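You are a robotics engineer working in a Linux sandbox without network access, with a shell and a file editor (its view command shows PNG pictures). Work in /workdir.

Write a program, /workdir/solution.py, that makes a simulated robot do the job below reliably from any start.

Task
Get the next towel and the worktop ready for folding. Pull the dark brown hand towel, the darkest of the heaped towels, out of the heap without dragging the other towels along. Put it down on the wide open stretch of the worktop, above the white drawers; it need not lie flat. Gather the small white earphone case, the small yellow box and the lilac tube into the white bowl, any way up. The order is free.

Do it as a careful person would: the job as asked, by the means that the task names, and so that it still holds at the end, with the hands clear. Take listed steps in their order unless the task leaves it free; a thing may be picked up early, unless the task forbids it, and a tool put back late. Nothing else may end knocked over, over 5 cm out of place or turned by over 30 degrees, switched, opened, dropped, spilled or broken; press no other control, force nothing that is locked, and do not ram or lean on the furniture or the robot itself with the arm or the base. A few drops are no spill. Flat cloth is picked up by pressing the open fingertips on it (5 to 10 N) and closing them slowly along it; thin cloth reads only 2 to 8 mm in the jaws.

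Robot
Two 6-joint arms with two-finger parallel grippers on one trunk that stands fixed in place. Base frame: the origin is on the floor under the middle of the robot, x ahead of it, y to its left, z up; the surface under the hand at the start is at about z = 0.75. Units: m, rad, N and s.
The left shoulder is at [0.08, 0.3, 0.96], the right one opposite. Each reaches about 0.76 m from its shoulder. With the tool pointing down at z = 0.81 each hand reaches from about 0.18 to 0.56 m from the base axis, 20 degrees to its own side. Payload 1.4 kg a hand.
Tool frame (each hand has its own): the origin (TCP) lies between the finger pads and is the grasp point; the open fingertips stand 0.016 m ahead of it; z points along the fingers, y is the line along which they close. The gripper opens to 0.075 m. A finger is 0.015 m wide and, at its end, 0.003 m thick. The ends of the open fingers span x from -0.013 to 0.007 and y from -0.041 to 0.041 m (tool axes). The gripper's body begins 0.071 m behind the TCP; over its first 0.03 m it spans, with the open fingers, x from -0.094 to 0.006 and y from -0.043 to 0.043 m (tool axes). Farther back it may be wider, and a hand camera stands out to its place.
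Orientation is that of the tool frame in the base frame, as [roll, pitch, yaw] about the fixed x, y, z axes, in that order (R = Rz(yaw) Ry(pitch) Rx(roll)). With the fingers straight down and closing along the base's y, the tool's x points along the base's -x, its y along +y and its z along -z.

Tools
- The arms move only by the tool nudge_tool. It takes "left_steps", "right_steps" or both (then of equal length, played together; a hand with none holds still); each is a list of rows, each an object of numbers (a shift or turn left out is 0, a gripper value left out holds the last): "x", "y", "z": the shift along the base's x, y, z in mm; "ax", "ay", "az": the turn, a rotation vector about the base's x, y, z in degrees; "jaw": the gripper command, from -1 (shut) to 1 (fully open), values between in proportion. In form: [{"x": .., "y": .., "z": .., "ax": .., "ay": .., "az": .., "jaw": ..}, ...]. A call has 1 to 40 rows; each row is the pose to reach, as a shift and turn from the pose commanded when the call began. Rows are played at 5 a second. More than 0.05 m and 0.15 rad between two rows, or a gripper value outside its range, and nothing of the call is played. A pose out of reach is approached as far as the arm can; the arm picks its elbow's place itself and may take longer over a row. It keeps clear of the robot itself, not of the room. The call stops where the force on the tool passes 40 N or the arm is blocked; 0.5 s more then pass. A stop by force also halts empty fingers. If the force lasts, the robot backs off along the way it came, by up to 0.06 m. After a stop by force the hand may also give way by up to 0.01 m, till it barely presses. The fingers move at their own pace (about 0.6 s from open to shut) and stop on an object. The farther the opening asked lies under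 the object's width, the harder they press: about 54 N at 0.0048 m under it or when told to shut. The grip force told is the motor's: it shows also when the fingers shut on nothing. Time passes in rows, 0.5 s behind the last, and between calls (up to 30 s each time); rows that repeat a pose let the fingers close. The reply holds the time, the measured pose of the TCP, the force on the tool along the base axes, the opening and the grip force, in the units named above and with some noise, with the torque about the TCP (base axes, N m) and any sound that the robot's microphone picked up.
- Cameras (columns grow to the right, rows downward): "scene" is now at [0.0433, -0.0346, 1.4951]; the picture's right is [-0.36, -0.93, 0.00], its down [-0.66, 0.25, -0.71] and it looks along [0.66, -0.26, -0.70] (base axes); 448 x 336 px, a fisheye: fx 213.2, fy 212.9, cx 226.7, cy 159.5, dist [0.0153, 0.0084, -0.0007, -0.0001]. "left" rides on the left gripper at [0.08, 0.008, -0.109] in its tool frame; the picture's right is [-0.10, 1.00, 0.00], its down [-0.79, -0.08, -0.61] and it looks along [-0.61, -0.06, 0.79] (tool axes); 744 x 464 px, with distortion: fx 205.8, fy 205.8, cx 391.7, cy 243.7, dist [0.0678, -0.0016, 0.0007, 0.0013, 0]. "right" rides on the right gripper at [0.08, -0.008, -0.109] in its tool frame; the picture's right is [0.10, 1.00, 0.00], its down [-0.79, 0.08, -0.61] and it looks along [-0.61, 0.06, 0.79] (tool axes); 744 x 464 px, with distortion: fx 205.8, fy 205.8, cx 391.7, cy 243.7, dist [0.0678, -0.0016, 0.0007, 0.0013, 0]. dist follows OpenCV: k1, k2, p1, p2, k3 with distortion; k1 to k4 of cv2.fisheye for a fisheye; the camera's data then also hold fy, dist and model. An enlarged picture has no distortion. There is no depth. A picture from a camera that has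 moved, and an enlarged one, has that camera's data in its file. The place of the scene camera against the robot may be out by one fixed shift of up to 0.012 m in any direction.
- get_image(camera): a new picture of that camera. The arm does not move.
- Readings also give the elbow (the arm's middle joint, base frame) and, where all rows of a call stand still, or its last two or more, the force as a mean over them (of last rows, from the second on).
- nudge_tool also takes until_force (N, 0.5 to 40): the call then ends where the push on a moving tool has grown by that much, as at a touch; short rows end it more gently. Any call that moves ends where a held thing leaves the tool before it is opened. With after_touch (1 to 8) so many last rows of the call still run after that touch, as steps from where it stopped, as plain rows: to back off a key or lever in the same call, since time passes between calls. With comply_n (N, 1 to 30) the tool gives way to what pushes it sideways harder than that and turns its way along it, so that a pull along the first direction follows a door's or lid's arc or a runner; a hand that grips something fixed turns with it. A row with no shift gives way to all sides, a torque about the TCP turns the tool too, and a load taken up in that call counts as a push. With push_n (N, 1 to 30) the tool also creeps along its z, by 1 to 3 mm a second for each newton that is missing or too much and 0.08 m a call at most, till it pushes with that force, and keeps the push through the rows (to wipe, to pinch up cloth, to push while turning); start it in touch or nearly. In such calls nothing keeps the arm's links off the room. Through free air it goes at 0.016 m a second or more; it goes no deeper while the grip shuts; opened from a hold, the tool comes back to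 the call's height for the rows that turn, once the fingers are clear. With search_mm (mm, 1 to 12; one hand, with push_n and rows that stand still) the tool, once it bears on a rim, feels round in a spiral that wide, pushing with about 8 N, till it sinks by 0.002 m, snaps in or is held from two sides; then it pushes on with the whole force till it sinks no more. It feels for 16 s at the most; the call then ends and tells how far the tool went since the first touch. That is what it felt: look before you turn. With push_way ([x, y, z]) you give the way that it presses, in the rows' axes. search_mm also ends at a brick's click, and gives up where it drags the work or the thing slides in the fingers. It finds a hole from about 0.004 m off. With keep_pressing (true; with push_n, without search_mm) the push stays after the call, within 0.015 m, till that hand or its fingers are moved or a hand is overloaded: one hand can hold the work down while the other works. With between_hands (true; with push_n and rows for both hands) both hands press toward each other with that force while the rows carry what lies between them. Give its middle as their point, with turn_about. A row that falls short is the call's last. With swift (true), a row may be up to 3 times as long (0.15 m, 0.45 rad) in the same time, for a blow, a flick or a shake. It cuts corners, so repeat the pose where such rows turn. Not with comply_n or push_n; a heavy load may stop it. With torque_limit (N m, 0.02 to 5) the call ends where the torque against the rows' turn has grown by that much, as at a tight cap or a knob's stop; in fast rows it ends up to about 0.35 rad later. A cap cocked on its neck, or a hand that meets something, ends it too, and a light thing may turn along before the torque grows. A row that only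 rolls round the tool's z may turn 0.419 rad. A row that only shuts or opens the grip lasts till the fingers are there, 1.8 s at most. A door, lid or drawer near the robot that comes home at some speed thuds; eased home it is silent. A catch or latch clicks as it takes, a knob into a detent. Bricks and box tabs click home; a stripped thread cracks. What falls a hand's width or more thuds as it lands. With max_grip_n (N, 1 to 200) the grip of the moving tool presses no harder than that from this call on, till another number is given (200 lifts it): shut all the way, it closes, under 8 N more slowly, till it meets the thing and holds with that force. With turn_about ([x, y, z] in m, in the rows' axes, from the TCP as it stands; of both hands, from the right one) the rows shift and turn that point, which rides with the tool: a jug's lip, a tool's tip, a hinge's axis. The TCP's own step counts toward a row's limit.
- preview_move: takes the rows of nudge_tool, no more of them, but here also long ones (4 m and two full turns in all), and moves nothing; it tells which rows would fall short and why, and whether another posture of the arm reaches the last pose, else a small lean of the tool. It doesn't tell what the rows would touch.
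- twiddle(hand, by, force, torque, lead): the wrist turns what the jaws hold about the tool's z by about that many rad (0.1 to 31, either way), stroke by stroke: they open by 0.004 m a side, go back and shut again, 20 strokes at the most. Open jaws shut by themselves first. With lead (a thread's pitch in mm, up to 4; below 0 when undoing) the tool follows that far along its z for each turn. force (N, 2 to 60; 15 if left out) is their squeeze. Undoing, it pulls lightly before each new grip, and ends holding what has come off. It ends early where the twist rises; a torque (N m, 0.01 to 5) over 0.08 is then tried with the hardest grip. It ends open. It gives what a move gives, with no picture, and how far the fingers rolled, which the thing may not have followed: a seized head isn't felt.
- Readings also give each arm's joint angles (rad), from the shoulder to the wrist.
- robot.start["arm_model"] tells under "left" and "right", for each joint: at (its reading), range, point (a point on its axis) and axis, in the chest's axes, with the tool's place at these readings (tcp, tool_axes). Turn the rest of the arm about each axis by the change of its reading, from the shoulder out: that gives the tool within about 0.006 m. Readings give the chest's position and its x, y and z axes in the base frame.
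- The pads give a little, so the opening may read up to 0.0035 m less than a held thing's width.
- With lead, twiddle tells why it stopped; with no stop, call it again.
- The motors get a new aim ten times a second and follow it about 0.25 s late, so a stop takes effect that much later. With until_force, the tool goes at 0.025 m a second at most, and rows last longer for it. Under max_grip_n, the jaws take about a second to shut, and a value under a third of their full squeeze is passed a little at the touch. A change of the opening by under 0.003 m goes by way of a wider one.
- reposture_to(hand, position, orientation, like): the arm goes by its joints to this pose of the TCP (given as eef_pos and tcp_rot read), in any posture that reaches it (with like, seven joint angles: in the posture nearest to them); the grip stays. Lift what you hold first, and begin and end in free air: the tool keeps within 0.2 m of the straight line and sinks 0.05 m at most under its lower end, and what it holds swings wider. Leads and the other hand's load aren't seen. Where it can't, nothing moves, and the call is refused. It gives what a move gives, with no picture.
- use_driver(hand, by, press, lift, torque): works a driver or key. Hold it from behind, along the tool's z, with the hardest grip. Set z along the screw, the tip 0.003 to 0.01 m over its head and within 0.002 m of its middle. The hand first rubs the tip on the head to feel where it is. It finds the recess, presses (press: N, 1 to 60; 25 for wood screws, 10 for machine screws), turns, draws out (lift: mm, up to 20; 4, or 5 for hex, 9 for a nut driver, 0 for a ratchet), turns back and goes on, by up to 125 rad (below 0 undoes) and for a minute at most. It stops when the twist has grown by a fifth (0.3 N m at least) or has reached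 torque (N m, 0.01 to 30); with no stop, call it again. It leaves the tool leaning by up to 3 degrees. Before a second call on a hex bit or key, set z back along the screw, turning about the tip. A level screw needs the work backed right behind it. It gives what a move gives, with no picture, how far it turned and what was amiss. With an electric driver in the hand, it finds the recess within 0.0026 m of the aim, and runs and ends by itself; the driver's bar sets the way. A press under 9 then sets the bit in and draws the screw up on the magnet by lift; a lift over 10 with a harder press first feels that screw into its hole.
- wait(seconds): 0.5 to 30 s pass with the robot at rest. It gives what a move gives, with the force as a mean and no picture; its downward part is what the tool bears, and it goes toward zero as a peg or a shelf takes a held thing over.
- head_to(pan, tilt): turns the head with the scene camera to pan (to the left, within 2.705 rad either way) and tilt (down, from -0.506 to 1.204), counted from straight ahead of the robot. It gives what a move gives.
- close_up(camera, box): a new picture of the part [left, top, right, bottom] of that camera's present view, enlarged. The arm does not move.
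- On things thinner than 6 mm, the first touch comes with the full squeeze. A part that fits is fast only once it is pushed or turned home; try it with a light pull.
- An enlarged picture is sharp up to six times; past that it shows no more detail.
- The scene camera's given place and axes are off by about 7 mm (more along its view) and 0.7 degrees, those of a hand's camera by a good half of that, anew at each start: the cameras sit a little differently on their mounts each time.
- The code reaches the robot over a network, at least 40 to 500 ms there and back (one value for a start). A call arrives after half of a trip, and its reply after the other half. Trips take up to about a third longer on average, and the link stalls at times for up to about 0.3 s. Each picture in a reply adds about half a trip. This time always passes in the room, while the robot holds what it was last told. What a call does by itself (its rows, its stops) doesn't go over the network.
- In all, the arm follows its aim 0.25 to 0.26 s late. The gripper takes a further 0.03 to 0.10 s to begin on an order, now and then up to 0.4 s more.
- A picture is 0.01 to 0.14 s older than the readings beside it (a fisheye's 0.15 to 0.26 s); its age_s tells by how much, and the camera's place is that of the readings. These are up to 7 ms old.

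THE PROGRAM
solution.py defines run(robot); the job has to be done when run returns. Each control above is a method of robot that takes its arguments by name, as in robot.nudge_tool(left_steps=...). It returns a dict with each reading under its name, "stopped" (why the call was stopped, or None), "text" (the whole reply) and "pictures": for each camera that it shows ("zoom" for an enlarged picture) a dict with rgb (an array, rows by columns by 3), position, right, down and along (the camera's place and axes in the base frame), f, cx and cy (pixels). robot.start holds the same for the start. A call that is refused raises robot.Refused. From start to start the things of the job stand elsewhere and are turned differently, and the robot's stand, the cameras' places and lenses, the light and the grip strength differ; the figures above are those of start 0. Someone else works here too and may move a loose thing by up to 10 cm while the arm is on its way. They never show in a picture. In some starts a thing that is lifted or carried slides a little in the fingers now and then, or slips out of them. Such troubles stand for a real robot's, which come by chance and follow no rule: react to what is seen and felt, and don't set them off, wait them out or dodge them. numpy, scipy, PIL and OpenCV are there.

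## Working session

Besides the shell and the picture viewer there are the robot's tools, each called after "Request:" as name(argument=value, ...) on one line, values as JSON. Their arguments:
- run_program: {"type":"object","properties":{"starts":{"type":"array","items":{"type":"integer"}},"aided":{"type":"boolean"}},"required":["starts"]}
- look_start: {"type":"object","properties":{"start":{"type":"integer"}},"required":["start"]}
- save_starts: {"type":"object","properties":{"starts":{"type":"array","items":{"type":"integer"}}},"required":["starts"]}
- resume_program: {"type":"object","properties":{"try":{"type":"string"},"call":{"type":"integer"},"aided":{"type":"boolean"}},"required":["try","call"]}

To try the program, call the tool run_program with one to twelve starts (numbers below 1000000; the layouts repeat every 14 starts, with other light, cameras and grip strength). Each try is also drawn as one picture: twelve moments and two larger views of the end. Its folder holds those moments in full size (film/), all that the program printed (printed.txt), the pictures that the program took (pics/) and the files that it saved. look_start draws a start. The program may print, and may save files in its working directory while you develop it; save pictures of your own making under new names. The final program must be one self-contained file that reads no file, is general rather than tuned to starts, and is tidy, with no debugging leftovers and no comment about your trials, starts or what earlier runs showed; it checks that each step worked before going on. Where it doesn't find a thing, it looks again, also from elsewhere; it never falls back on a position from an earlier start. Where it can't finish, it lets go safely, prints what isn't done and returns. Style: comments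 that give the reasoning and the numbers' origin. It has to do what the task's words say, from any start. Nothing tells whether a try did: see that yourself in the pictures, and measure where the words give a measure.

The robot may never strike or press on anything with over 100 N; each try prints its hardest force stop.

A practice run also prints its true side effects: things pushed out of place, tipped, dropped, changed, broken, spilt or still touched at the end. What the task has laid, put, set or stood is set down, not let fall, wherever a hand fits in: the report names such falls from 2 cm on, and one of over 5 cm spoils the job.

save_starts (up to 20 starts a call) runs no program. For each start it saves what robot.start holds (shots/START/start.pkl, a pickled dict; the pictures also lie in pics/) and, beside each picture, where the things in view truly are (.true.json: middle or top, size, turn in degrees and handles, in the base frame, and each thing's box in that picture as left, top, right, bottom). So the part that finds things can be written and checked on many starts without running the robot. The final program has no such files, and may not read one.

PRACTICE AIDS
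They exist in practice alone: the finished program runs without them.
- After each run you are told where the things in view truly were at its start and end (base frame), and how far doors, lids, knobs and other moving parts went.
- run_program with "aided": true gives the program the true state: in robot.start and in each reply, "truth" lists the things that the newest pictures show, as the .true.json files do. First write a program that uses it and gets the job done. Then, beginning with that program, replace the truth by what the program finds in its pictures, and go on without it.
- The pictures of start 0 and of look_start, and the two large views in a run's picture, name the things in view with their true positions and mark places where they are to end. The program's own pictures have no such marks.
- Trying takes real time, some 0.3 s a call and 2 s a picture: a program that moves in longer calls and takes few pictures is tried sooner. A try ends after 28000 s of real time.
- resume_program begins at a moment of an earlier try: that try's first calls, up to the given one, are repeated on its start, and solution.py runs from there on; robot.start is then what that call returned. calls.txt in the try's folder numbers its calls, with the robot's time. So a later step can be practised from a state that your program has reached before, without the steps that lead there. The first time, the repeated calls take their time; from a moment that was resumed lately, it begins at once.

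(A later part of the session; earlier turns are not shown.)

```bash
cd /workdir; cat src/50_job.py
```

```text
# ------------------------------------------------------------------ the job

FRONT, FRONT_RADIUS = np.array([0.35, 0.0]), 0.5      # all that either hand can reach ahead
THING_VIEWS = ((-0.1, 0.95), (0.55, 0.95), (-0.75, 0.95))            # pan and tilt of the head
TOWEL_VIEWS = ((-0.75, 0.85), (-0.1, 0.85), (-1.3, 0.85), (0.55, 0.85))
WORKTOP_VIEW = (-0.3, 0.9)
TOWEL_GRIP = (0.0015, 0.03)   # one fold reads 5 mm in the jaws, all of them 15, empty jaws nothing
ZOOM = [117, 50, 337, 270]    # the middle of the head picture, 60 degrees wide and twice as sharp


class Job:
    def __init__(self, robot):
        self.robot = robot
        self.arms = {side: Arm(robot, side) for side in ("right", "left")}
        self.bowl = None
        self.lying = {}           # kind: Seen, for what lies on the worktop
        self.last_seen = {}       # kind: the place where it was last seen or held
        self.stowed = {}          # kind: Block, for what is in the bowl, from the bowl's middle
        self.failures = []        # (kind, side) of each attempt that failed
        self.towel_done = False

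    def park(self, but=None):
        for arm in self.arms.values():
            if arm is not but:
                arm.park()

    def head_picture(self, view, box=ZOOM):
        self.robot.head_to(pan=view[0], tilt=view[1])
        if box is None:
            return self.robot.get_image(camera="scene")["pictures"]["scene"]
        return self.robot.close_up(camera="scene", box=box)["pictures"]["zoom"]

    # -------------------------------------------------------------- the small things

    def survey(self):
        """Find the bowl and what lies beside it, turning the head while something is missing."""
        self.park()
        self.lying, bowl, pics = {}, None, []
        for view in THING_VIEWS:
            pics.append(self.head_picture(view))
            bowl = bowl or find_bowl(pics[-1], FRONT, FRONT_RADIUS)
            while bowl and pics:
                pic = pics.pop()
                self.bowl = bowl
                for kind in [kind for kind in KINDS if kind not in self.lying]:
                    if seen := find_thing(pic, kind, FRONT, FRONT_RADIUS, bowl):
                        self.stowed.pop(kind, None)
                        self.lying[kind], self.last_seen[kind] = seen, seen.xy
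            if bowl and len(self.lying) + len(self.stowed) == len(KINDS):
                return
        if not bowl:
            raise Trouble("the bowl is not to be seen")

    def search(self, kind):
        """Look with a hand camera where the head cannot: in and round the bowl, under the chest."""
        places = [(self.last_seen[kind], 0.13)] if kind in self.last_seen else []
        places += [(self.bowl.xy, 0.22)]
        places += [(np.array([0.22, y]), 0.22) for y in (-0.25, -0.08, 0.08, 0.25)]
        for place, radius in places:
            arm = min(self.arms.values(), key=lambda arm: from_shoulder(arm.side, place)[0])
            # The hand stays 0.3 m ahead of the robot or more, where it has room to turn.
            distance, yaw = from_shoulder(arm.side, np.array([max(place[0], 0.3), place[1]]))
            view = reach_out(arm.side, min(distance, 0.58), yaw, 0.93)
            if place[0] < 0.26 and distance < 0.35:
                # The camera looks ahead of the hand: turned, it sees under the chest's edge.
                view = Pose(view.xyz, aimed(yaw + np.copysign(1.5, yaw)))
            self.park(but=arm)
            arm.set_jaws(FULL_OPENING)
            arm.swing(view)
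            pic = arm.look()
            if seen := find_thing(pic, kind, place, radius, self.bowl):
                self.lying[kind] = seen
                return
            if length(place - self.bowl.xy) < 0.1:
                if seen := find_thing(pic, kind, self.bowl.xy, 0.07, self.bowl, inside=True):
                    self.stowed[kind] = resting_in(self.bowl, kind, seen)
                    return
        raise Trouble(f"the {kind.name} is not to be seen")

    def grasp_for(self, arm, kind, present=None):
        blocks = [Block(other, seen.xy, seen.yaw, other.height)
                  for other, seen in self.lying.items() if other is not kind]
        return plan_grasp(arm.side, kind, self.lying[kind], self.bowl, blocks, present)

    def choose_arm(self, kind):
        """The hand with the easier grasp; one that has failed or must first come counts less."""
        options = []
        for side, arm in self.arms.items():
            if grasp := self.grasp_for(arm, kind):
                # The hand may find the thing 3 cm farther out than the head did, and from
                # 0.55 m on it has to lean more for each centimetre.
                stretch = 8 * max(0, from_shoulder(side, self.lying[kind].xy)[0] - 0.52)
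                failed = self.failures.count((kind, side))
                options.append((grasp.cost + stretch + 0.1 * arm.parked + 0.3 * failed, side))
        if not options:
            raise Trouble(f"no hand can take the {kind.name} to the bowl")
        return self.arms[min(options)[1]]

    def straddle(self, arm, kind):
        """Come down with the open fingers on both sides of a thing, looking at each stage.

        Each look corrects the aim.  A correction larger than the camera's own error at that
        height means that the thing has been moved, and the hand starts again from above.
        """
        errors = (0.03, 0.013)      # of the aim before the look from HOVER and from CLOSE
        stage, present, opening, misses = 0, None, None, 0
        for _ in range(10):
            grasp = self.grasp_for(arm, kind, present)
            if grasp is None:
                raise Trouble(f"the {kind.name} lies out of the {arm.side} hand's reach")
            if stage == 2 and length(turn_between(present, grasp.pose.axes)) > 0.3:
                stage = 1
            if stage == 0:
                arm.rise()
            if grasp.opening != opening:
                opening = grasp.opening
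                arm.set_jaws(opening)
            if stage == 0:
                arm.swing(raised(grasp.pose, HOVER, grasp.way))
            else:
                rest = landing(grasp.pose, grasp.way) if stage == 2 else []
                arm.line(raised(grasp.pose, CLOSE, grasp.way), *rest, step=0.015)
            present, pic = grasp.pose.axes, arm.look()
            before = self.lying[kind]
            seen = (find_thing(pic, kind, before.xy, 0.13, self.bowl) if stage == 0 else
                    find_thing(pic, kind, before.xy, 0.04))
            if seen:
                self.lying[kind], self.last_seen[kind] = seen, seen.xy
            elif stage == 0:
                raise Trouble(f"the {kind.name} is not under the hand")
            if stage == 2:
                # The fingers may hide the thing here; then the grip itself will tell.
                off = self.lying[kind].xy - before.xy + (grasp.pose.xyz - arm.pose().xyz)[:2]
                along, across = turned(off, -grasp.yaw)
                room = (opening - grasp.shape.width) / 2
                if abs(along) < grasp.shape.length / 4 and abs(across) < room + 0.003:
                    return grasp
                stage = 0
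                continue
            arm.trim()
            if stage == 0:
                self.update_neighbours(pic, kind)
            # If it shows from above but twice not from lower down, it is hidden, not gone.
            misses += not seen
            shift = length(seen.xy - before.xy) if seen else np.inf if misses < 2 else 0
            stage = stage + 1 if shift < errors[stage] else stage if shift < 0.03 else 0
        raise Trouble(f"the {kind.name} does not lie still")

    def update_neighbours(self, pic, kind):
        """The hand camera also tells best where the things next to the fingers lie."""
        for other, before in self.lying.items():
            if other is not kind and length(before.xy - self.lying[kind].xy) < 0.12:
                self.lying[other] = find_thing(pic, other, before.xy, 0.04, self.bowl) or before

    @staticmethod
    def holds(arm, shape):
        """The pads give by 3.5 mm, and a thing that lies on its side is up to 5 mm narrower."""
        return arm.grips(shape.height - 0.006, shape.width + 0.008)

    def check_hold(self, arm, shape):
        if not self.holds(arm, shape):
            raise Trouble("it is not in the fingers")

    @staticmethod
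    def check_level(arm, grasp, pic):
        """The long tube may swing down in the fingers, and would then shove the bowl along.

        Its end lies up to 30 mm under the TCP as gripped, and 60 to 80 mm when it hangs.
        """
        if grasp.shape is TUBE:
            if (grasp.pose.axes @ free_end(pic, arm.pose(), arm.opening()))[2] < -0.045:
                raise Trouble("it hangs by its end")

    def hover_over_bowl(self, arm, grasp, held, contents):
        """Bring a held thing over the bowl until a look from there agrees with the plan."""
        bowl, present, settled = self.bowl._replace(foot=TABLE), None, False
        for attempt in range(6):
            blocks = [block._replace(xy=bowl.xy + block.xy) for block in contents]
            release = plan_release(arm.side, grasp.shape, held, bowl, blocks, present)
            if release is None:
                raise Trouble(f"the bowl is out of the {arm.side} hand's reach")
            if settled:
                return release
            arm.swing(release.hover, step=0.03)
            self.check_hold(arm, grasp.shape)
            arm.trim()
            present, pic = release.pose.axes, arm.look()
            self.check_level(arm, grasp, pic)
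            seen = find_bowl(pic, bowl.xy, 0.12, pivot=arm.pose().xyz)
            if seen:
                settled = length(seen.xy - bowl.xy) < 0.03
                # The fitted height is uncertain by as much as it is large, so half is taken.
                bowl = seen._replace(foot=TABLE + np.clip((seen.foot - TABLE) / 2, -0.003, 0.01))
            else:
                # Without the hand camera, two agreeing looks by the head must do.
                seen = find_bowl(self.head_picture(THING_VIEWS[0]), FRONT, FRONT_RADIUS)
                settled = bool(seen and attempt and length(seen.xy - bowl.xy) < 0.015)
                bowl = seen._replace(foot=TABLE) if seen else bowl
            if length(bowl.xy - self.bowl.xy) > 0.035:
                self.bowl = bowl
        raise Trouble("the bowl is not to be seen under the hand")

    def lower_into_bowl(self, arm, grasp, held):
        """Lower a held thing till it bears on something, and elsewhere if that is too high."""
        shape, contents = grasp.shape, list(self.stowed.values())
        for attempts_left in (2, 1, 0):
            release = self.hover_over_bowl(arm, grasp, held, contents)
            arm.line(release.hover, *landing(release.pose), step=0.02)
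            self.check_hold(arm, shape)
            # The soft arm stays about 8 mm over its aim even where all is as planned.
            early = max(0, arm.pose().xyz[2] - release.pose.xyz[2] - 0.008)
            top = release.block.top + early
            if top - shape.height / 2 < RIM_HEIGHT - 0.005 or not attempts_left:
                return release._replace(block=release.block._replace(top=top))
            contents.append(release.block._replace(top=top - shape.height))
            arm.line(release.hover, step=0.02)

    def look_into_bowl(self, arm, latest):
        """See that the latest thing has stayed in, and where things have slid to, for the next."""
        pic, pivot = arm.look(), arm.pose().xyz
        bowl = find_bowl(pic, self.bowl.xy, 0.12, pivot)
        if bowl is None:
            return                                  # the head's last survey will tell
        pic = levelled(pic, bowl, pivot)
        for kind in list(self.stowed):
            seen = find_thing(pic, kind, bowl.xy, 0.05, bowl, inside=True)
            # A poorer match than this means that it leans; then the plan is the better guess.
            if seen and seen.score > 0.78:
                self.stowed[kind] = resting_in(bowl, kind, seen)
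            elif kind is latest and not seen and find_thing(pic, kind, bowl.xy, 0.2, bowl):
                del self.stowed[kind]
                raise Trouble("it lies beside the bowl")

    def stow(self, arm, kind):
        """Take one thing from the worktop and set it down in the bowl."""
        self.park(but=arm)
        grasp = self.straddle(arm, kind)
        try:
            # 20 N holds these light things well and dents neither the card box nor the tube.
            arm.set_jaws(0, 0, 0, max_grip_n=20)
            self.check_hold(arm, grasp.shape)
            # The jaws have centred it between them, but not along its length.
            xyz, axes = arm.pose()
            along, _ = turned(self.lying.pop(kind).xy - xyz[:2], -grasp.yaw)
            foot = at(xyz[:2] + turned(underside(grasp.shape) + (along, 0), grasp.yaw), TABLE)
            # 1 cm short of HOVER, where the arm may be at the end of its reach.
            arm.line(raised(grasp.pose, HOVER - 0.01, grasp.way), step=0.02)
            self.check_hold(arm, grasp.shape)
            if kind is TUBE:
                self.check_level(arm, grasp, arm.look())
            release = self.lower_into_bowl(arm, grasp, (foot - xyz) @ axes)
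        except Trouble:
            self.put_back(arm, grasp)
            raise
        finally:
            self.last_seen[kind] = arm.pose().xyz[:2]
        arm.set_jaws(min(arm.opening() + 0.01, FULL_OPENING))
        self.stowed[kind] = release.block
        arm.line(release.hover, step=0.02)
        self.look_into_bowl(arm, kind)

    def put_back(self, arm, grasp):
        """Let go safely: what is still in the fingers goes back to where it lay."""
        if self.holds(arm, grasp.shape) and length(arm.aim.xyz - grasp.pose.xyz) > 0.03:
            arm.rise()
            arm.swing(raised(grasp.pose, HOVER, grasp.way), step=0.03)
            arm.line(*landing(grasp.pose, grasp.way), step=0.015)
        if arm.opening() > 0.005:
            arm.set_jaws(min(arm.opening() + 0.02, FULL_OPENING))

    def gather(self):
        """Put all the small things into the bowl; after any mishap, look at everything anew."""
        while True:
            self.survey()
            todo = [kind for kind in KINDS if kind not in self.stowed
                    and sum(failed is kind for failed, _ in self.failures) < 5]
            if not todo:
                return
            for kind in todo:
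                arm = None
                try:
                    if kind not in self.lying:
                        self.search(kind)
                    if kind in self.lying:
                        arm = self.choose_arm(kind)
                        self.stow(arm, kind)
                except Trouble as trouble:
                    print(f"{kind.name}: {trouble}")
                    self.failures.append((kind, arm and arm.side))
                    break

    # -------------------------------------------------------------- the towel

    def find_towel(self):
        """The best place to pinch the brown towel; the head turns on till it sees a good one."""
        self.park()
        found = []
        for view in TOWEL_VIEWS:
            pic = self.head_picture(view)
            hem = find_hem(pic, 0.55 * direction(view[0]), 0.4)
            if hem and min(from_shoulder(side, hem.xy)[0] for side in SHOULDER) < 0.68:
                found.append(hem)
                if hem.score > 3:       # all brown, straight, near a corner and clear of the others
                    break
        if not found:
            raise Trouble("the brown towel is not to be seen")
        return best_of(found)

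    def choose_spot(self, side):
        """The middle of the open stretch, or the nearest roomy place that the hand reaches."""
        pic = self.head_picture(WORKTOP_VIEW, box=None)
        plan, room = open_worktop(pic, np.array([0.5, 0.0]), 0.9)
        if self.bowl:           # white on light grey, it may not show as an obstacle
            room = np.minimum(room, np.maximum(length(plan.xy - self.bowl.xy) - RIM_RADIUS, 0))
        room *= (length(plan.xy) < 0.8) & (plan.xy[..., 0] > 0.2)
        middle = plan.xy[room > 0.7 * room.max()].mean(0)
        room *= from_shoulder(side, plan.xy)[0] < 0.62
        if room.max() < 0.12:
            raise Trouble("no open stretch of worktop is within reach")
        # The heaped towel is about 0.25 m across; 0.22 m all round leaves it a good margin.
        roomy = plan.xy[room >= min(0.22, 0.9 * room.max())]
        return roomy[length(roomy - middle).argmin()]

    def pinch_pose(self, side, hem):
        """Fingers across the towel's edge, the outer one lower by the folds' 15 mm."""
        _, outward = from_shoulder(side, hem.xy)
        yaw = outward + half_turn(hem.yaw - outward)
        roll = 0.2 * np.sign(np.cos(yaw - hem.yaw))
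        # Commanded 20 mm under where the tips land, the soft arm presses with about 9 N.
        xyz = at(hem.xy, TABLE + 0.006)
        # Along the edge the fingers point outward by 0.2 rad, which keeps the hand's body on
        # the near side of the heap.  They lean farther out only where the reach needs it.
        leans = np.outer(np.arange(0, 0.8, 0.05), at(direction(outward - np.pi / 2), 0))
        axes = (Rotation.from_rotvec(leans).as_matrix()
                @ aimed(yaw, 0.2 * np.cos(yaw - outward), roll))
        able = np.minimum(*(inverse(side, xyz + high * UP, axes)[1] for high in (0, 0.06))) > 0.04
        if not able.any():
            raise Trouble("the brown towel is out of reach")
        return Pose(xyz, axes[able.argmax()])

    def pinch(self, arm, hem):
        """Aim by the hand camera, press the open fingertips on the towel and close them slowly."""
        arm.set_jaws(FULL_OPENING, max_grip_n=200)
        for distance, error in ((0.17, 0.05), (0.1, 0.02)):
            for _ in range(3):
                arm.swing(backed_off(self.pinch_pose(arm.side, hem), distance))
                arm.trim()
                before, hem = hem, find_hem(arm.look(), hem.xy, error + 0.03, hem)
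                if hem is None:
                    raise Trouble("the brown towel is not under the hand")
                if length(hem.xy - before.xy) < error:
                    break
        pose = self.pinch_pose(arm.side, hem)
        arm.line(raised(pose, 0.06), raised(pose, 0.045), pose, step=0.015)
        for openings in np.linspace(0.85 * FULL_OPENING, 0, 6).reshape(2, 3):
            arm.set_jaws(*openings)
        self.check_towel(arm)

    @staticmethod
    def check_towel(arm):
        if not arm.grips(*TOWEL_GRIP):
            raise Trouble("the towel is not in the fingers")

    def draw_out_and_lay(self, arm, spot):
        """Lift the towel straight up, carry it hanging and let it fold onto the spot.

        Pulled sideways it would take the towels that lie on it along; lifted, it lets
        them slide off.  Held by a corner it hangs by up to 0.52 m, hence the height.
        """
        distance, yaw = from_shoulder(arm.side, arm.aim.xyz[:2])
        arm.line(raised(arm.aim, 0.06), step=0.025)
        for height in (0.15, 0.24, 0.33, 0.44, 0.56):
            arm.swing(self.hang(arm, distance, yaw, height), step=0.025)
            self.check_towel(arm)
        # The lower end lands 8 cm beyond the spot and the hand ends as far short of it,
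        # so that the towel sinks away from the fingers and not onto them.
        reach, yaw = from_shoulder(arm.side, spot)
        arm.swing(self.hang(arm, min(distance, reach), yaw, 0.56), step=0.03)
        self.check_towel(arm)
        arm.swing(*(self.hang(arm, reach + beyond, yaw, height) for beyond, height in
                    ((0.08, 0.36), (0.04, 0.24), (-0.02, 0.13), (-0.08, 0.04))), step=0.03)

    @staticmethod
    def hang(arm, distance, yaw, height):
        """A pose that high over the worktop and as nearly that far out as the arm reaches."""
        distance = min(distance, 0.76 - 0.45 * height)      # high and stretched, it sags by 6 cm
        poses = (reach_out(arm.side, out, yaw, TABLE + height, least=0.25)
                 for out in np.arange(distance, 0.1, -0.01))
        return next(pose for pose in poses if pose)

    def towel_lies_at(self, spot):
        """Whether the brown towel lies round the spot, with no other towel at or on it."""
        self.park()
        plan = Plan(self.head_picture((heading(spot), 0.85)), spot, 0.45, TABLE + 0.012, 0.003)
        dark, brown, others = towel_masks(plan)
        patches, _ = ndimage.label(plan.without_specks(dark, 0.006))
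        near = patches[brown & (length(plan.xy - spot) < 0.2) & (patches > 0)]
        if not near.size:
            return False
        patch = patches == np.bincount(near).argmax()
        # Folded small it covers 0.02 square metres; the heap is many times larger, and blue.
        return (patch.sum() * plan.cell ** 2 > 0.008 and others[patch].mean() < 0.2
                and length(plan.xy[patch].mean(0) - spot) < 0.16)

    def move_towel(self):
        spot = None
        for _ in range(4):
            try:
                hem = self.find_towel()
                arm = min(self.arms.values(), key=lambda arm: from_shoulder(arm.side, hem.xy)[0])
                spot = self.choose_spot(arm.side) if spot is None else spot
                try:
                    self.pinch(arm, hem)
                    self.draw_out_and_lay(arm, spot)
                finally:
                    self.let_go_of_towel(arm)
            except Trouble as trouble:
                print(f"brown towel: {trouble}")
            self.towel_done = spot is not None and self.towel_lies_at(spot)
            if self.towel_done:
                return

    def let_go_of_towel(self, arm):
        """Open the hand, but low over the worktop if the towel still hangs from it."""
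        distance, yaw = from_shoulder(arm.side, arm.aim.xyz[:2])
        try:
            if arm.grips(*TOWEL_GRIP) and arm.aim.xyz[2] > TABLE + 0.06:
                arm.swing(self.hang(arm, distance, yaw, 0.05), step=0.03)
        finally:
            arm.set_jaws(0.05)
        if arm.aim.xyz[2] < TABLE + 0.2:
            arm.swing(self.hang(arm, distance - 0.06, yaw, 0.2), step=0.03)


def run(robot):
    job = Job(robot)
    for step in (job.gather, job.move_towel, job.park):
        try:
            step()
        except (Trouble, robot.Refused) as trouble:
            print(f"Given up: {trouble}")
    undone = [f"the {kind.name} is not in the bowl" for kind in KINDS if kind not in job.stowed]
    undone += ["the brown towel is not on the open worktop"] * (not job.towel_done)
    print("Not done: " + "; ".join(undone) if undone else "Done.")
```

```bash
cd /workdir; cat src/10_head.py src/30_arm.py src/40_plan.py
```

```text
"""Clear the worktop into the white bowl, then lay the dark brown towel on it.

The small things go first, because they lie where the towel is to go.  The head
camera finds everything roughly; the hand camera then aims the fingers, since
the hand truly sits up to 6 degrees off its readings.  Units: m, rad, N.
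"""
from collections import namedtuple
from itertools import product

import cv2
import numpy as np
from scipy import ndimage
from scipy.spatial.transform import Rotation

TABLE = 0.75                                  # height of the worktop (given)
UP = np.array([0.0, 0.0, 1.0])

# Length, width and height as the things lie.  "corner" rounds the outline; by "margin"
# the length and width look smaller in pictures (rounded edges, the tube's white cap).
Kind = namedtuple("Kind", "name length width height corner margin")
CASE = Kind("white earphone case", 0.052, 0.031, 0.027, 0.007, (0.002, 0.003))
BOX = Kind("yellow box", 0.060, 0.028, 0.026, 0.001, (0, 0))
TUBE = Kind("lilac tube", 0.075, 0.021, 0.016, 0.004, (0.009, 0))
KINDS = (CASE, BOX, TUBE)                     # the thin tube last: it can lie on the others

# The bowl: radius of the rim and of the flat floor, their heights over the worktop.
RIM_RADIUS, RIM_HEIGHT = 0.085, 0.061
FLOOR_RADIUS, FLOOR_HEIGHT = 0.036, 0.007

# Something seen: its middle (x, y), the heading of its length, the quality of the match.
Seen = namedtuple("Seen", "xy yaw score")
# The bowl also has the height at which it seems to stand and the tilt that it seems to have.
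Bowl = namedtuple("Bowl", "xy foot tilt score")


class Trouble(Exception):
    """A step could not be done; the message says why."""


def rot(axes, angles):
    """Rotation matrices for turns about the named axes, each carried by the one before."""
    angles = np.stack(np.broadcast_arrays(*angles), -1).astype(float)
    flat = Rotation.from_euler(axes, angles.reshape(-1, len(axes))).as_matrix()
    return flat.reshape(angles.shape[:-1] + (3, 3))


def turn_between(first, second):
    """The rotation vector, in base axes, that takes one orientation to another."""
    return Rotation.from_matrix(second @ first.T).as_rotvec()


def turned(points, yaw):
    """Points of the plane turned about the origin."""
    return points @ np.array([direction(yaw), direction(yaw + np.pi / 2)])


def direction(angle):
    return np.stack([np.cos(angle), np.sin(angle)], -1)


def heading(vector):
    return np.arctan2(vector[..., 1], vector[..., 0])


def half_turn(angle):
    """An angle between two lines (not arrows), within 90 degrees either way."""
    return (angle + np.pi / 2) % np.pi - np.pi / 2


def at(xy, z):
    """Points of the plane raised to a height."""
    xy = np.asarray(xy, float)
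    return np.concatenate([xy, np.broadcast_to(z, xy.shape[:-1])[..., None]], -1)


def length(vector):
    return np.linalg.norm(vector, axis=-1)


def best_of(candidates):
    return max(candidates, key=lambda seen: seen.score, default=None)


# ------------------------------------------------------------------ the arms

# Link lengths and joint ranges are those of robot.start["arm_model"].
SHOULDER = {"left": np.array([0.06, 0.3, 0.96]), "right": np.array([0.06, -0.3, 0.96])}
HIP, UPPER_ARM, WRIST = 0.02, 0.264, 0.074
FOREARM, FOREARM_BEND = np.hypot(0.245, 0.06), np.arctan2(0.06, 0.245)
TCP_OFFSET = np.array([0.044, 0.0, 0.1663])   # from the wrist's middle, in tool axes
TOOL_AXES = np.array([[0.0, 0, 1], [0, 1, 0], [-1, 0, 0]])
# The elbow is kept 0.2 rad short of straight, where the arm sags and wanders.
LOWEST = np.array([-2.58, -1.535, FOREARM_BEND + 0.2, -1.535, -1.535, -2.059])
HIGHEST = np.array([2.58, 2.059, 3.054, 1.535, 1.535, 2.059])
FULL_OPENING = 0.075
ROW_TURN = 0.12                               # a fifth under the 0.15 rad allowed to a row

Pose = namedtuple("Pose", "xyz axes")


def raised(pose, height, way=UP):
    """The pose that much higher; `way` is the shift for each unit of height."""
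    return Pose(pose.xyz + height * way, pose.axes)


def backed_off(pose, distance):
    return Pose(pose.xyz - distance * pose.axes[:, 2], pose.axes)


def landing(pose, way=UP):
    """The last 3 cm down to a pose, 5 mm to a row: at 25 mm a second a touch is no knock."""
    return [raised(pose, height, way) for height in np.linspace(0.03, 0, 7)]


def aimed(yaw, pitch=0.0, roll=0.0):
    """Tool axes with the fingers down and closing across the heading `yaw`.

    pitch swings the fingertips toward that heading, roll to its left.
    """
    return rot("ZYX", (yaw, -pitch, roll)) @ np.diag([-1.0, 1.0, -1.0])


def forward(side, joints):
    """The tool's pose at these joint angles."""
    swing, lift, elbow, pitch, yaw, roll = np.moveaxis(joints, -1, 0)
    fore = lift + elbow - FOREARM_BEND
    slope = lift + elbow + pitch - np.pi / 2
    out = HIP + UPPER_ARM * np.sin(lift) + FOREARM * np.sin(fore) + WRIST * np.cos(slope)
    high = UPPER_ARM * np.cos(lift) + FOREARM * np.cos(fore) - WRIST * np.sin(slope)
    axes = rot("Z", (swing,)) @ rot("YZX", (slope, yaw, roll)) @ TOOL_AXES
    wrist = at(direction(swing) * out[..., None], high)
    return Pose(SHOULDER[side] + wrist + axes @ TCP_OFFSET, axes)


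def inverse(side, xyz, axes):
    """The joint angles for tool poses, elbow up, and their least distance from a joint's limit."""
    wrist = xyz - axes @ TCP_OFFSET - SHOULDER[side]
    swing = heading(wrist)
    local = rot("Z", (-swing,)) @ axes @ TOOL_AXES.T
    slope = np.arctan2(-local[..., 2, 0], local[..., 0, 0])
    yaw = np.arcsin(np.clip(local[..., 1, 0], -1, 1))
    roll = np.arctan2(-local[..., 1, 2], local[..., 1, 1])
    out = length(wrist[..., :2]) - HIP - WRIST * np.cos(slope)
    high = wrist[..., 2] + WRIST * np.sin(slope)
    bend = np.arccos(np.clip((out ** 2 + high ** 2 - UPPER_ARM ** 2 - FOREARM ** 2)
                             / (2 * UPPER_ARM * FOREARM), -1, 1))
    lift = (np.arctan2(out, high)
            - np.arctan2(FOREARM * np.sin(bend), UPPER_ARM + FOREARM * np.cos(bend)))
    elbow = bend + FOREARM_BEND
    joints = np.stack([swing, lift, elbow, slope - lift - elbow + np.pi / 2, yaw, roll], -1)
    return joints, np.minimum(joints - LOWEST, HIGHEST - joints).min(-1)


def from_shoulder(side, xy):
    """Distance and heading of a place from an arm's first axis."""
    way = xy - SHOULDER[side][:2]
    return length(way), heading(way)


def reach_out(side, distance, yaw, z, least=0.0):
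    """The pose at that distance, heading and height with the least pitch the arm allows."""
    xyz = at(SHOULDER[side][:2] + distance * direction(yaw), z)
    choices = aimed(yaw, np.arange(least, 2.0, 0.05))
    able = inverse(side, xyz, choices)[1] > 0.1
    return Pose(xyz, choices[able.argmax()]) if able.any() else None


class Arm:
    """One arm.  Rows count from the robot's last command, so that is kept here as `aim`."""

    def __init__(self, robot, side):
        self.robot, self.side, self.readings = robot, side, robot.start
        self.aim = self.pose()
        self.parked = False

    def pose(self):
        return Pose(np.array(self.readings[self.side + "_eef_pos"]),
                    Rotation.from_euler("xyz", self.readings[self.side + "_tcp_rot"]).as_matrix())

    def off_aim(self):
        return length(self.pose().xyz - self.aim.xyz)

    def opening(self):
        return self.readings[self.side + "_width"]

    def grips(self, least, most):
        """Whether the jaws press on something that wide; halted halfway, they read under 3 N."""
        return least < self.opening() < most and self.readings[self.side + "_finger_force"] > 3

    def look(self):
        return self.robot.get_image(camera=self.side)["pictures"][self.side]

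    def give_up(self, reason):
        """After a stop the robot counts from where the hand is, so `aim` has to as well."""
        self.readings = self.robot.wait(seconds=1)      # emptied jaws run shut
        self.aim = self.pose()
        raise Trouble(reason)

    def nudge(self, rows, **options):
        try:
            self.readings = self.robot.nudge_tool(**{self.side + "_steps": rows}, **options)
        except self.robot.Refused as refusal:
            self.give_up(refusal)
        if self.readings["stopped"]:
            self.give_up(self.readings["stopped"])

    def set_jaws(self, *openings, **options):
        self.nudge([{"jaw": 2 * opening / FULL_OPENING - 1} for opening in openings], **options)

    def row_to(self, pose):
        shift = 1000 * (pose.xyz - self.aim.xyz)
        turn = np.degrees(turn_between(self.aim.axes, pose.axes))
        return dict(zip(("x", "y", "z", "ax", "ay", "az"), shift.tolist() + turn.tolist()))

    def reaches(self, poses):
        rows = [self.row_to(pose) for pose in poses]
        preview = self.robot.preview_move(**{self.side + "_steps": rows})
        return f"{self.side} hand would fall short" not in preview["text"]

    def play(self, poses):
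        """Run through poses, 20 to a call, so that no row turns over 180 degrees from the first."""
        self.parked = False
        for first in range(0, len(poses), 20):
            part = poses[first:first + 20]
            # A row out of reach ends a call without a word, and only the preview tells
            # that from the sag of the soft joints.
            reached = self.reaches(part)
            self.nudge([self.row_to(pose) for pose in part])
            self.aim = part[-1]
            if not reached and self.off_aim() > 0.02:
                self.give_up(f"the {self.side} arm fell short")

    def line(self, *goals, step=0.03):
        """Move straight from goal to goal."""
        poses, last = [], self.aim
        for goal in goals:
            shift, turn = goal.xyz - last.xyz, turn_between(last.axes, goal.axes)
            count = int(max(length(shift) / step, length(turn) / ROW_TURN)) + 1
            for share in np.arange(1, count + 1) / count:
                axes = Rotation.from_rotvec(share * turn).as_matrix() @ last.axes
                poses.append(Pose(last.xyz + share * shift, axes))
            last = goal
        self.play(poses)

    def swing(self, *goals, step=0.04):
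        """Move from goal to goal joint by joint, which stays in reach, and never dip between."""
        poses, last = [], self.aim
        for goal in goals:
            ends = [inverse(self.side, *end)[0] for end in (last, goal)]
            xyz, axes = forward(self.side, np.linspace(*ends, 400))
            xyz[0], axes[0] = last
            xyz[:, 2] = np.maximum(xyz[:, 2], min(last.xyz[2], goal.xyz[2]))
            turns = Rotation.from_matrix(axes[1:] @ axes[:-1].transpose(0, 2, 1)).magnitude()
            shifts = length(np.diff(xyz, axis=0))
            effort = np.cumsum(np.maximum(shifts / step, turns / ROW_TURN)) + 1e-9      # in rows
            count = int(effort[-1]) + 1
            marks = np.searchsorted(effort, effort[-1] * np.arange(1, count) / count) + 1
            poses += [Pose(xyz[mark], axes[mark]) for mark in marks] + [goal]
            last = goal
        self.play(poses)

    def trim(self):
        """In free air: count from where the hand is, so that the next move makes up for its sag.

        Up to 5 mm and 0.04 rad are the joints' friction, which changes with each move.
        """
        xyz, axes = self.pose()
        self.aim = Pose(xyz if self.off_aim() > 0.005 else self.aim.xyz,
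                        axes if length(turn_between(axes, self.aim.axes)) > 0.04 else self.aim.axes)

    def rise(self):
        """Go up, if need be, till the fingers are 60 mm over the bowl's rim.

        Far out the way leans toward the shoulder, as the arm reaches less far higher up.
        Near the chest it leads straight up, back along the fingers, or else forward.
        """
        xyz, axes = self.aim
        if xyz[2] < 0.87:
            shifts = (-0.02 * direction(from_shoulder(self.side, xyz[:2])[1]), (0, 0),
                      (xyz[2] - 0.89) * axes[:2, 2] / max(-axes[2, 2], 0.5), (0.05, 0), (0.12, 0))
            goals = [Pose(at(xyz[:2] + shift, 0.89), axes) for shift in shifts]
            self.line(next((goal for goal in goals if self.reaches([goal])), goals[1]))

    def park(self):
        """Hold the hand high at the robot's side, out of the head camera's view of the worktop."""
        if not self.parked:
            self.rise()
            distance, yaw = (0.3, -1.65) if self.side == "right" else (0.23, 0.7)
            self.swing(reach_out(self.side, distance, yaw, 1.02))
            self.parked = True


# ------------------------------------------------------------------ grasps and releases

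Block = namedtuple("Block", "kind xy yaw top")           # a thing in the way of the fingers
# way: back from the pose for each unit of height; shape: the Kind, turned as it is held.
Grasp = namedtuple("Grasp", "pose way yaw shape opening cost")
Release = namedtuple("Release", "hover pose block")

HOVER = 0.12          # from this height the hand camera sees 12 cm all round the thing
CLOSE = 0.055         # the lowest look with the fingertips still well over the things
BOWL_HOVER = 0.91     # TCP height at which even a thing that hangs by its end clears the rim
PADS = np.array([-0.004, 0, 0.006])     # the middle of the fingers' last 2 cm, in tool axes


def hand_points(opening):
    """Points on the hand, in tool axes; the first four are the fingertips' corners."""
    # The finger's slanted edge and its thickness are given at both ends.
    sections = zip(np.linspace(0.016, -0.071, 9), np.linspace(0.003, 0.028, 9),
                   (-0.013, -0.018, -0.022, -0.029, -0.036, -0.046, -0.056, -0.075, -0.094))
    half = [(x, opening / 2 + thick, z) for z, thick, edge in sections for x in (edge, 0.007)]
    half += [(-0.094, 0.02, -0.071), (-0.094, 0.043, -0.1), (0.007, 0.043, -0.1),      # the body
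             (0.06, 0.03, -0.118), (0.1, 0.03, -0.09), (0.115, 0.03, -0.115),          # the camera
             (-0.075, 0.03, -0.19), (-0.015, 0.03, -0.19)]                             # the wrist
    return np.array([(x, side * y, z) for x, y, z in half for side in (1, -1)])


def underside(kind):
    """A grid of points on the face that a thing lies on, its length along x."""
    return np.array(list(product(np.linspace(-0.45, 0.45, 5) * kind.length,
                                 np.linspace(-0.45, 0.45, 3) * kind.width)))


def ground(xy, bowl, blocks, margin):
    """The height of what stands at these places, everything widened by a margin."""
    off_middle = length(xy - bowl.xy)
    up_the_wall = np.clip((off_middle + margin - FLOOR_RADIUS) / (RIM_RADIUS - FLOOR_RADIUS), 0, 1)
    # The wall curves up from the flat floor; the power is read off pictures of the bowl.
    shell = FLOOR_HEIGHT + (RIM_HEIGHT - FLOOR_HEIGHT) * up_the_wall ** 1.5
    height = np.where(off_middle < RIM_RADIUS + margin + 0.003, shell, 0)
    for kind, middle, yaw, top in blocks:
        local = np.abs(turned(xy - middle, -yaw)) - margin
        over = (local[..., 0] < kind.length / 2) & (local[..., 1] < kind.width / 2)
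        height = np.maximum(height, top * over)
    return height


def resting_in(bowl, kind, seen):
    """The Block for a thing seen on the bowl's floor, its place counted from the bowl's middle."""
    foot = ground(seen.xy + turned(underside(kind), seen.yaw), bowl, [], 0).mean()
    return Block(kind, seen.xy - bowl.xy, seen.yaw, foot + kind.height)


def bowl_pitch(side, bowl):
    """By how much that hand must lean to reach into the bowl; infinite if it cannot."""
    distance, yaw = from_shoulder(side, bowl.xy)
    pose = reach_out(side, distance - 0.01, yaw, TABLE + 0.03)
    pitch = np.arccos(min(1, -pose.axes[2, 2])) if pose else np.inf
    return pitch if pitch < 1.1 else np.inf


def clear_of_robot(points):
    """How far points stay from the room that the arms keep round the chest and shoulders.

    The chest is a slab that overhangs the worktop.  The figures are where preview_move
    stops the hand.
    """
    x, y, z = np.moveaxis(points, -1, 0)
    chest = np.maximum(x - 0.164, np.abs(z - 0.825) - 0.035)
    shoulder = np.maximum(np.hypot(x - 0.06, np.abs(y) - 0.3) - 0.06, z - 1.05)
    return np.minimum(chest, shoulder).min(-1)


def plan_grasp(side, kind, seen, bowl, blocks, present=None):
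    """That hand's best way to take a thing: across its width, end to end or askew; or None.

    Pitch keeps the pads flat on the thing and is even wanted where the hand must lean
    at the bowl, so that the thing arrives about level.  Roll makes one finger miss the
    thing's foot and is used only for reach or room.  The hand comes straight down or,
    to get under the chest's edge, slanting along its fingers.
    """
    slanting, flip, pitch, roll = np.array(list(product(
        (0, 1), (0, np.pi), np.radians(range(-40, 31, 10)), np.radians(range(-30, 31, 6))))).T
    lean = bowl_pitch(side, bowl)
    awkward = (0.7 * lean + 0.6 * np.abs(pitch - min(0.6 * lean, 0.35))
               + 0.05 / kind.height * np.abs(roll) + 0.2 * slanting)
    # Right at the chest only a hand in line with x fits, however the thing is turned.
    span = np.ptp(turned(outline_of(kind), seen.yaw), axis=0)
    holds = ((kind, 0, 0), (kind._replace(length=kind.width, width=kind.length), np.pi / 2, 0.3),
             (kind._replace(length=span[0], width=span[1]), -seen.yaw, 1.2))
    # Room on each side of the thing: 17 mm if there is space, as the aim may be 8 mm off.
    rooms = ((0.017, 0.0), (0.011, 0.15), (0.007, 0.4))
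    found = []
    for (shape, turn, bulk), (room, worry) in product(holds, rooms):
        opening, yaw = shape.width + 2 * room, seen.yaw + turn + flip
        if opening > FULL_OPENING:
            continue
        axes = aimed(yaw, pitch, roll)
        points = hand_points(opening) @ axes.transpose(0, 2, 1)
        # The fingertips, not the TCP, must come down evenly on both sides, and the pads
        # must meet the thing's middle, or it is apt to swing round in them.
        along, across = direction(yaw), direction(yaw + np.pi / 2)
        aside = (points[:, :4, :2].mean(1) * across).sum(1, keepdims=True) * across
        ahead = ((axes @ PADS)[:, :2] * along).sum(1, keepdims=True) * along
        xyz = at(seen.xy - aside - ahead, TABLE - points[:, :4, 2].min(1))
        points += xyz[:, None]
        clash = (TABLE + ground(points[..., :2], bowl, blocks, 0.007) - points[..., 2]).max(1)
        way = at(-(slanting * np.tan(pitch))[:, None] * along, 1)
        clear = np.min([clear_of_robot(points + height * way[:, None])
                        for height in np.linspace(0, HOVER, 7)], axis=0)
        joints, spare = inverse(side, xyz, axes)
        spare = np.minimum(spare, inverse(side, xyz + HOVER * way, axes)[1])
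        # Costs are weighed as radians of lean; touching a neighbour or the robot costs most.
        cost = (awkward + bulk + worry + 60 * (np.maximum(clash, 0) + np.maximum(0.015 - clear, 0))
                + 0.1 * np.abs(joints[:, 5]) + 2 * np.maximum(0.15 - spare, 0))
        if present is not None:     # a change of plan costs a new look
            cost += 0.8 * Rotation.from_matrix(axes @ present.T).magnitude()
        cost[(spare < 0.03) | (clear < 0)] = np.inf
        i = cost.argmin()
        found.append(Grasp(Pose(xyz[i], axes[i]), way[i], yaw[i], shape, opening, cost[i]))
    best = min(found, key=lambda grasp: grasp.cost)
    return best if best.cost < np.inf else None


def plan_release(side, kind, held, bowl, blocks, present=None):
    """Where in the bowl a held thing comes to rest with the least fall, or None.

    `held` is its underside in tool axes.  Each pose is lowered till the thing or the hand
    meets the bowl or its contents; the gap then left under the thing is the fall.
    """
    # What lies in the bowl may be 3 mm from where it was seen.
    blocks = [block._replace(kind=block.kind._replace(length=block.kind.length + 0.006,
                                                      width=block.kind.width + 0.006))
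              for block in blocks]
    _, outward = from_shoulder(side, bowl.xy)
    turn, pitch, along, across = np.array(list(product(
        np.radians(range(-60, 61, 15)), np.radians(range(0, 61, 4)),
        (-0.03, -0.02, -0.01, 0, 0.01), np.arange(-0.045, 0.046, 0.005)))).T
    yaw = outward + turn
    axes = aimed(yaw, pitch)
    thing = held @ axes.transpose(0, 2, 1)
    hand = hand_points(kind.width + 0.008) @ axes.transpose(0, 2, 1)
    middle = (bowl.xy + direction(yaw) * along[:, None]
              + direction(yaw + np.pi / 2) * across[:, None])
    xy = middle - thing[..., :2].mean(1)
    under = ground(xy[:, None] + thing[..., :2], bowl, blocks, 0) - thing[..., 2]
    # The fingers' last 3 cm may touch; the rest of the hand keeps its distance.
    tips = ground(xy[:, None] + hand[:, :16, :2], bowl, blocks, 0) - hand[:, :16, 2]
    rest = ground(xy[:, None] + hand[:, 16:, :2], bowl, blocks, 0.01) - hand[:, 16:, 2] + 0.005
    high = np.max([under.max(1), tips.max(1), rest.max(1)], axis=0)
    fall = high - under.mean(1)
    bottom = high + thing[..., 2].mean(1)
    # Costs are weighed as metres of fall: low, level, near the middle and well under the
    # rim is best, and then a hand that need not lean or turn.
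    cost = (fall + 0.3 * bottom + 0.3 * np.ptp(thing[..., 2], axis=1)
            + 0.6 * np.maximum(np.hypot(along, across) - 0.025, 0)
            + 2 * np.maximum(bottom + kind.height - (RIM_HEIGHT - 0.009), 0)
            + 0.012 * pitch + 0.004 * np.abs(turn))
    if not blocks:
        # The first thing leaves half of the floor to the second, and points away from the
        # robot's middle, so that either hand can lay the second alongside it.
        cost += 0.6 * np.abs(np.abs(across) - 0.02) + 0.025 * np.abs(yaw - heading(bowl.xy))
    elif len(blocks) == 1:      # alongside, it matters least where along its length it is held
        cost += 0.012 * np.abs(half_turn(yaw - blocks[0].yaw))
    else:       # on top of the others, its ends keep 3 cm inside the rim: it may land 2 cm off
        farthest = length((xy - bowl.xy)[:, None] + thing[..., :2]).max(1)
        cost += np.maximum(farthest - (RIM_RADIUS - 0.03), 0)
    if present is not None:
        cost += 0.03 * Rotation.from_matrix(axes @ present.T).magnitude()
    # 3 mm too low, so that the thing is sure to bear on something; that is about 1 N.
    xyz = at(xy, bowl.foot + high - 0.003)
    # The way in slants a little, as the arm reaches less far higher up.
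    hover = at(xy - 0.025 * direction(yaw), BOWL_HOVER + bowl.foot - TABLE)
    spare = np.minimum(inverse(side, xyz, axes)[1], inverse(side, hover, axes)[1])
    cost += 0.05 * np.maximum(0.2 - spare, 0)
    cost[spare < 0.03] = np.inf
    i = cost.argmin()
    if cost[i] == np.inf:
        return None
    block = Block(kind, middle[i] - bowl.xy, yaw[i], bottom[i] - fall[i] / 2 + kind.height)
    return Release(Pose(hover[i], axes[i]), Pose(xyz[i], axes[i]), block)
```

```bash
cd /workdir; cut -c1-230 runs/034_start5013/calls.txt | sed -n 1,220p; ls runs/034_start5013/pics | tr '\n' ' '
```

```text
1 0.1 s preview_move
2 3.5 s nudge_tool
3 3.6 s preview_move
4 5.4 s nudge_tool
5 6.7 s head_to
6 6.8 s close_up
7 12.7 s nudge_tool
8 12.8 s preview_move
9 16.8 s nudge_tool
10 16.9 s get_image
11 17.7 s preview_move
12 19.3 s nudge_tool
13 19.4 s get_image
14 19.7 s preview_move
15 22.1 s nudge_tool
16 22.2 s get_image
17 26.0 s nudge_tool
18 26.1 s preview_move
19 27.9 s nudge_tool
20 28.1 s preview_move
21 30.5 s nudge_tool
22 30.6 s get_image
23 31.6 s preview_move
24 34.8 s nudge_tool
25 35.8 s nudge_tool
26 35.9 s preview_move
27 37.9 s nudge_tool
28 38.0 s get_image
29 40.2 s nudge_tool
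30 40.3 s preview_move
31 42.0 s nudge_tool
32 42.1 s get_image
33 42.4 s preview_move
34 43.8 s nudge_tool
35 43.9 s get_image
36 44.3 s preview_move
37 44.4 s preview_move
38 45.6 s nudge_tool
39 45.7 s preview_move
40 46.6 s nudge_tool
41 46.7 s get_image
42 47.1 s preview_move
43 48.7 s nudge_tool
44 48.8 s get_image
45 50.8 s nudge_tool
46 50.9 s preview_move
47 52.5 s nudge_tool
48 52.6 s get_image
49 52.9 s preview_move
50 55.3 s nudge_tool
51 55.5 s get_image
52 58.9 s nudge_tool
53 59.0 s preview_move
54 59.1 s preview_move
55 60.5 s nudge_tool
56 60.5 s preview_move
57 65.4 s nudge_tool
58 65.5 s preview_move
59 66.4 s nudge_tool
60 67.5 s head_to
61 67.6 s close_up
62 73.0 s nudge_tool
63 73.1 s preview_move
64 77.7 s nudge_tool
65 77.8 s preview_move
66 79.0 s nudge_tool
67 79.0 s get_image
68 79.4 s preview_move
69 81.0 s nudge_tool
70 81.1 s get_image
71 81.4 s preview_move
72 83.8 s nudge_tool
73 83.9 s get_image
74 88.7 s nudge_tool
75 89.7 s nudge_tool
76 89.8 s preview_move
77 89.8 s preview_move
78 91.3 s nudge_tool
79 91.3 s preview_move
80 96.0 s nudge_tool
81 96.1 s preview_move
82 97.0 s nudge_tool
83 98.2 s head_to
84 98.2 s close_up
85 104.0 s nudge_tool
86 104.0 s preview_move
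87 108.8 s nudge_tool
88 108.8 s preview_move
89 109.8 s nudge_tool
90 109.9 s get_image
91 110.2 s preview_move
92 111.8 s nudge_tool
93 111.9 s get_image
94 112.2 s preview_move
95 114.9 s nudge_tool
96 115.0 s get_image
97 121.2 s nudge_tool
98 122.3 s nudge_tool
99 122.4 s preview_move
100 122.5 s preview_move
101 123.8 s nudge_tool
102 124.0 s preview_move
103 128.6 s nudge_tool
104 128.7 s preview_move
105 129.7 s nudge_tool
106 130.8 s head_to
107 130.8 s close_up
108 136.5 s head_to
109 136.7 s close_up
110 140.8 s head_to
111 140.8 s close_up
112 143.9 s nudge_tool
113 144.0 s preview_move
114 148.0 s nudge_tool
115 148.1 s get_image
116 148.4 s preview_move
117 150.0 s nudge_tool
118 150.1 s get_image
119 150.6 s preview_move
120 153.0 s nudge_tool
121 153.1 s get_image
122 159.4 s nudge_tool
123 159.5 s preview_move
124 161.5 s nudge_tool
125 161.8 s preview_move
126 163.5 s nudge_tool
127 163.7 s get_image
128 166.0 s head_to
129 166.1 s close_up
130 167.8 s preview_move
131 169.6 s nudge_tool
132 169.7 s get_image
133 171.7 s head_to
134 171.8 s close_up
135 173.8 s preview_move
136 174.7 s nudge_tool
137 174.8 s get_image
138 176.8 s head_to
139 176.8 s close_up
140 178.7 s preview_move
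141 180.0 s nudge_tool
142 180.1 s get_image
143 182.1 s head_to
144 182.2 s close_up
145 184.1 s preview_move
146 185.4 s nudge_tool
147 185.5 s get_image
148 187.5 s head_to
149 187.6 s close_up
150 189.6 s preview_move
151 190.4 s nudge_tool
152 190.5 s get_image
153 192.7 s head_to
154 192.8 s close_up
155 194.6 s preview_move
156 197.1 s nudge_tool
157 197.2 s preview_move
158 200.3 s nudge_tool
159 201.8 s nudge_tool
160 201.8 s preview_move
161 201.9 s preview_move
162 203.3 s nudge_tool
163 203.4 s preview_move
164 207.4 s nudge_tool
165 208.5 s head_to
166 208.6 s close_up
167 213.8 s nudge_tool
168 213.9 s preview_move
169 218.5 s nudge_tool
170 218.6 s preview_move
171 219.6 s nudge_tool
172 219.7 s get_image
173 220.0 s preview_move
174 221.6 s nudge_tool
175 221.7 s get_image
176 222.1 s preview_move
177 224.4 s nudge_tool
178 224.5 s get_image
179 230.7 s nudge_tool
180 231.9 s nudge_tool
181 232.1 s preview_move
182 232.1 s preview_move
183 233.6 s nudge_tool
184 233.7 s preview_move
185 238.3 s nudge_tool
186 238.4 s preview_move
187 239.4 s nudge_tool
188 240.5 s head_to
189 240.6 s close_up
190 245.6 s nudge_tool
191 245.6 s preview_move
192 250.0 s nudge_tool
193 250.1 s get_image
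194 250.4 s preview_move
195 252.1 s nudge_tool
196 252.1 s get_image
197 252.4 s preview_move
198 254.8 s nudge_tool
199 254.9 s get_image
200 258.7 s nudge_tool
201 258.8 s preview_move
202 260.6 s nudge_tool
203 260.7 s get_image
204 261.0 s preview_move
205 263.1 s nudge_tool
206 263.1 s get_image
207 264.1 s preview_move
208 267.1 s nudge_tool
209 268.1 s nudge_tool
210 268.2 s preview_move
211 270.0 s nudge_tool
212 270.4 s get_image
213 271.6 s preview_move
214 276.2 s nudge_tool
215 276.3 s preview_move
216 277.9 s nudge_tool
217 279.0 s head_to
218 279.1 s close_up
219 284.5 s head_to
220 284.6 s close_up
000_left.json 000_left.png 000_right.json 000_right.png 000_scene.json 000_scene.png 007_zoom.json 007_zoom.png 012_right.json 012_right.png 016_right.json 016_right.png 019_right.json 019_right.png 026_right.json 026_right.png 034_right.json 034_right.png 038_right.json 038_right.png 042_right.json 042_right.png 048_right.json 048_right.png 051_right.json 051_right.png 056_right.json 056_right.png 059_right.json 059_right.png 071_zoom.json 071_zoom.png 079_right.json 079_right.png 082_right.json 082_right.png 085_right.json 085_right.png 098_zoom.json 098_zoom.png 106_right.json 106_right.png 109_right.json 109_right.png 112_right.json 112_right.png 125_zoom.json 125_zoom.png 128_zoom.json 128_zoom.png 130_zoom.json 130_zoom.png 135_left.json 135_left.png 138_left.json 138_left.png 142_left.json 142_left.png 149_left.json 149_left.png 151_zoom.json 151_zoom.png 154_left.json 154_left.png 157_zoom.json 157_zoom.png 160_left.json 160_left.png 162_zoom.json 162_zoom.png 165_left.json 165_left.png 168_zoom.json 168_zoom.png 171_left.json 171_left.png 173_zoom.json 173_zoom.png 176_left.json 176_left.png 179_zoom.json 179_zoom.png 192_zoom.json 192_zoom.png 199_right.json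 199_right.png 202_right.json 202_right.png 205_right.json 205_right.png 217_zoom.json 217_zoom.png 222_right.json 222_right.png 225_right.json 225_right.png 228_right.json 228_right.png 233_right.json 233_right.png 236_right.json 236_right.png 242_right.json 242_right.png 249_zoom.json 249_zoom.png 251_zoom.json 251_zoom.png 253_scene.json 253_scene.png 257_right.json 257_right.png 260_right.json 260_right.png 291_zoom.json 291_zoom.png 
```

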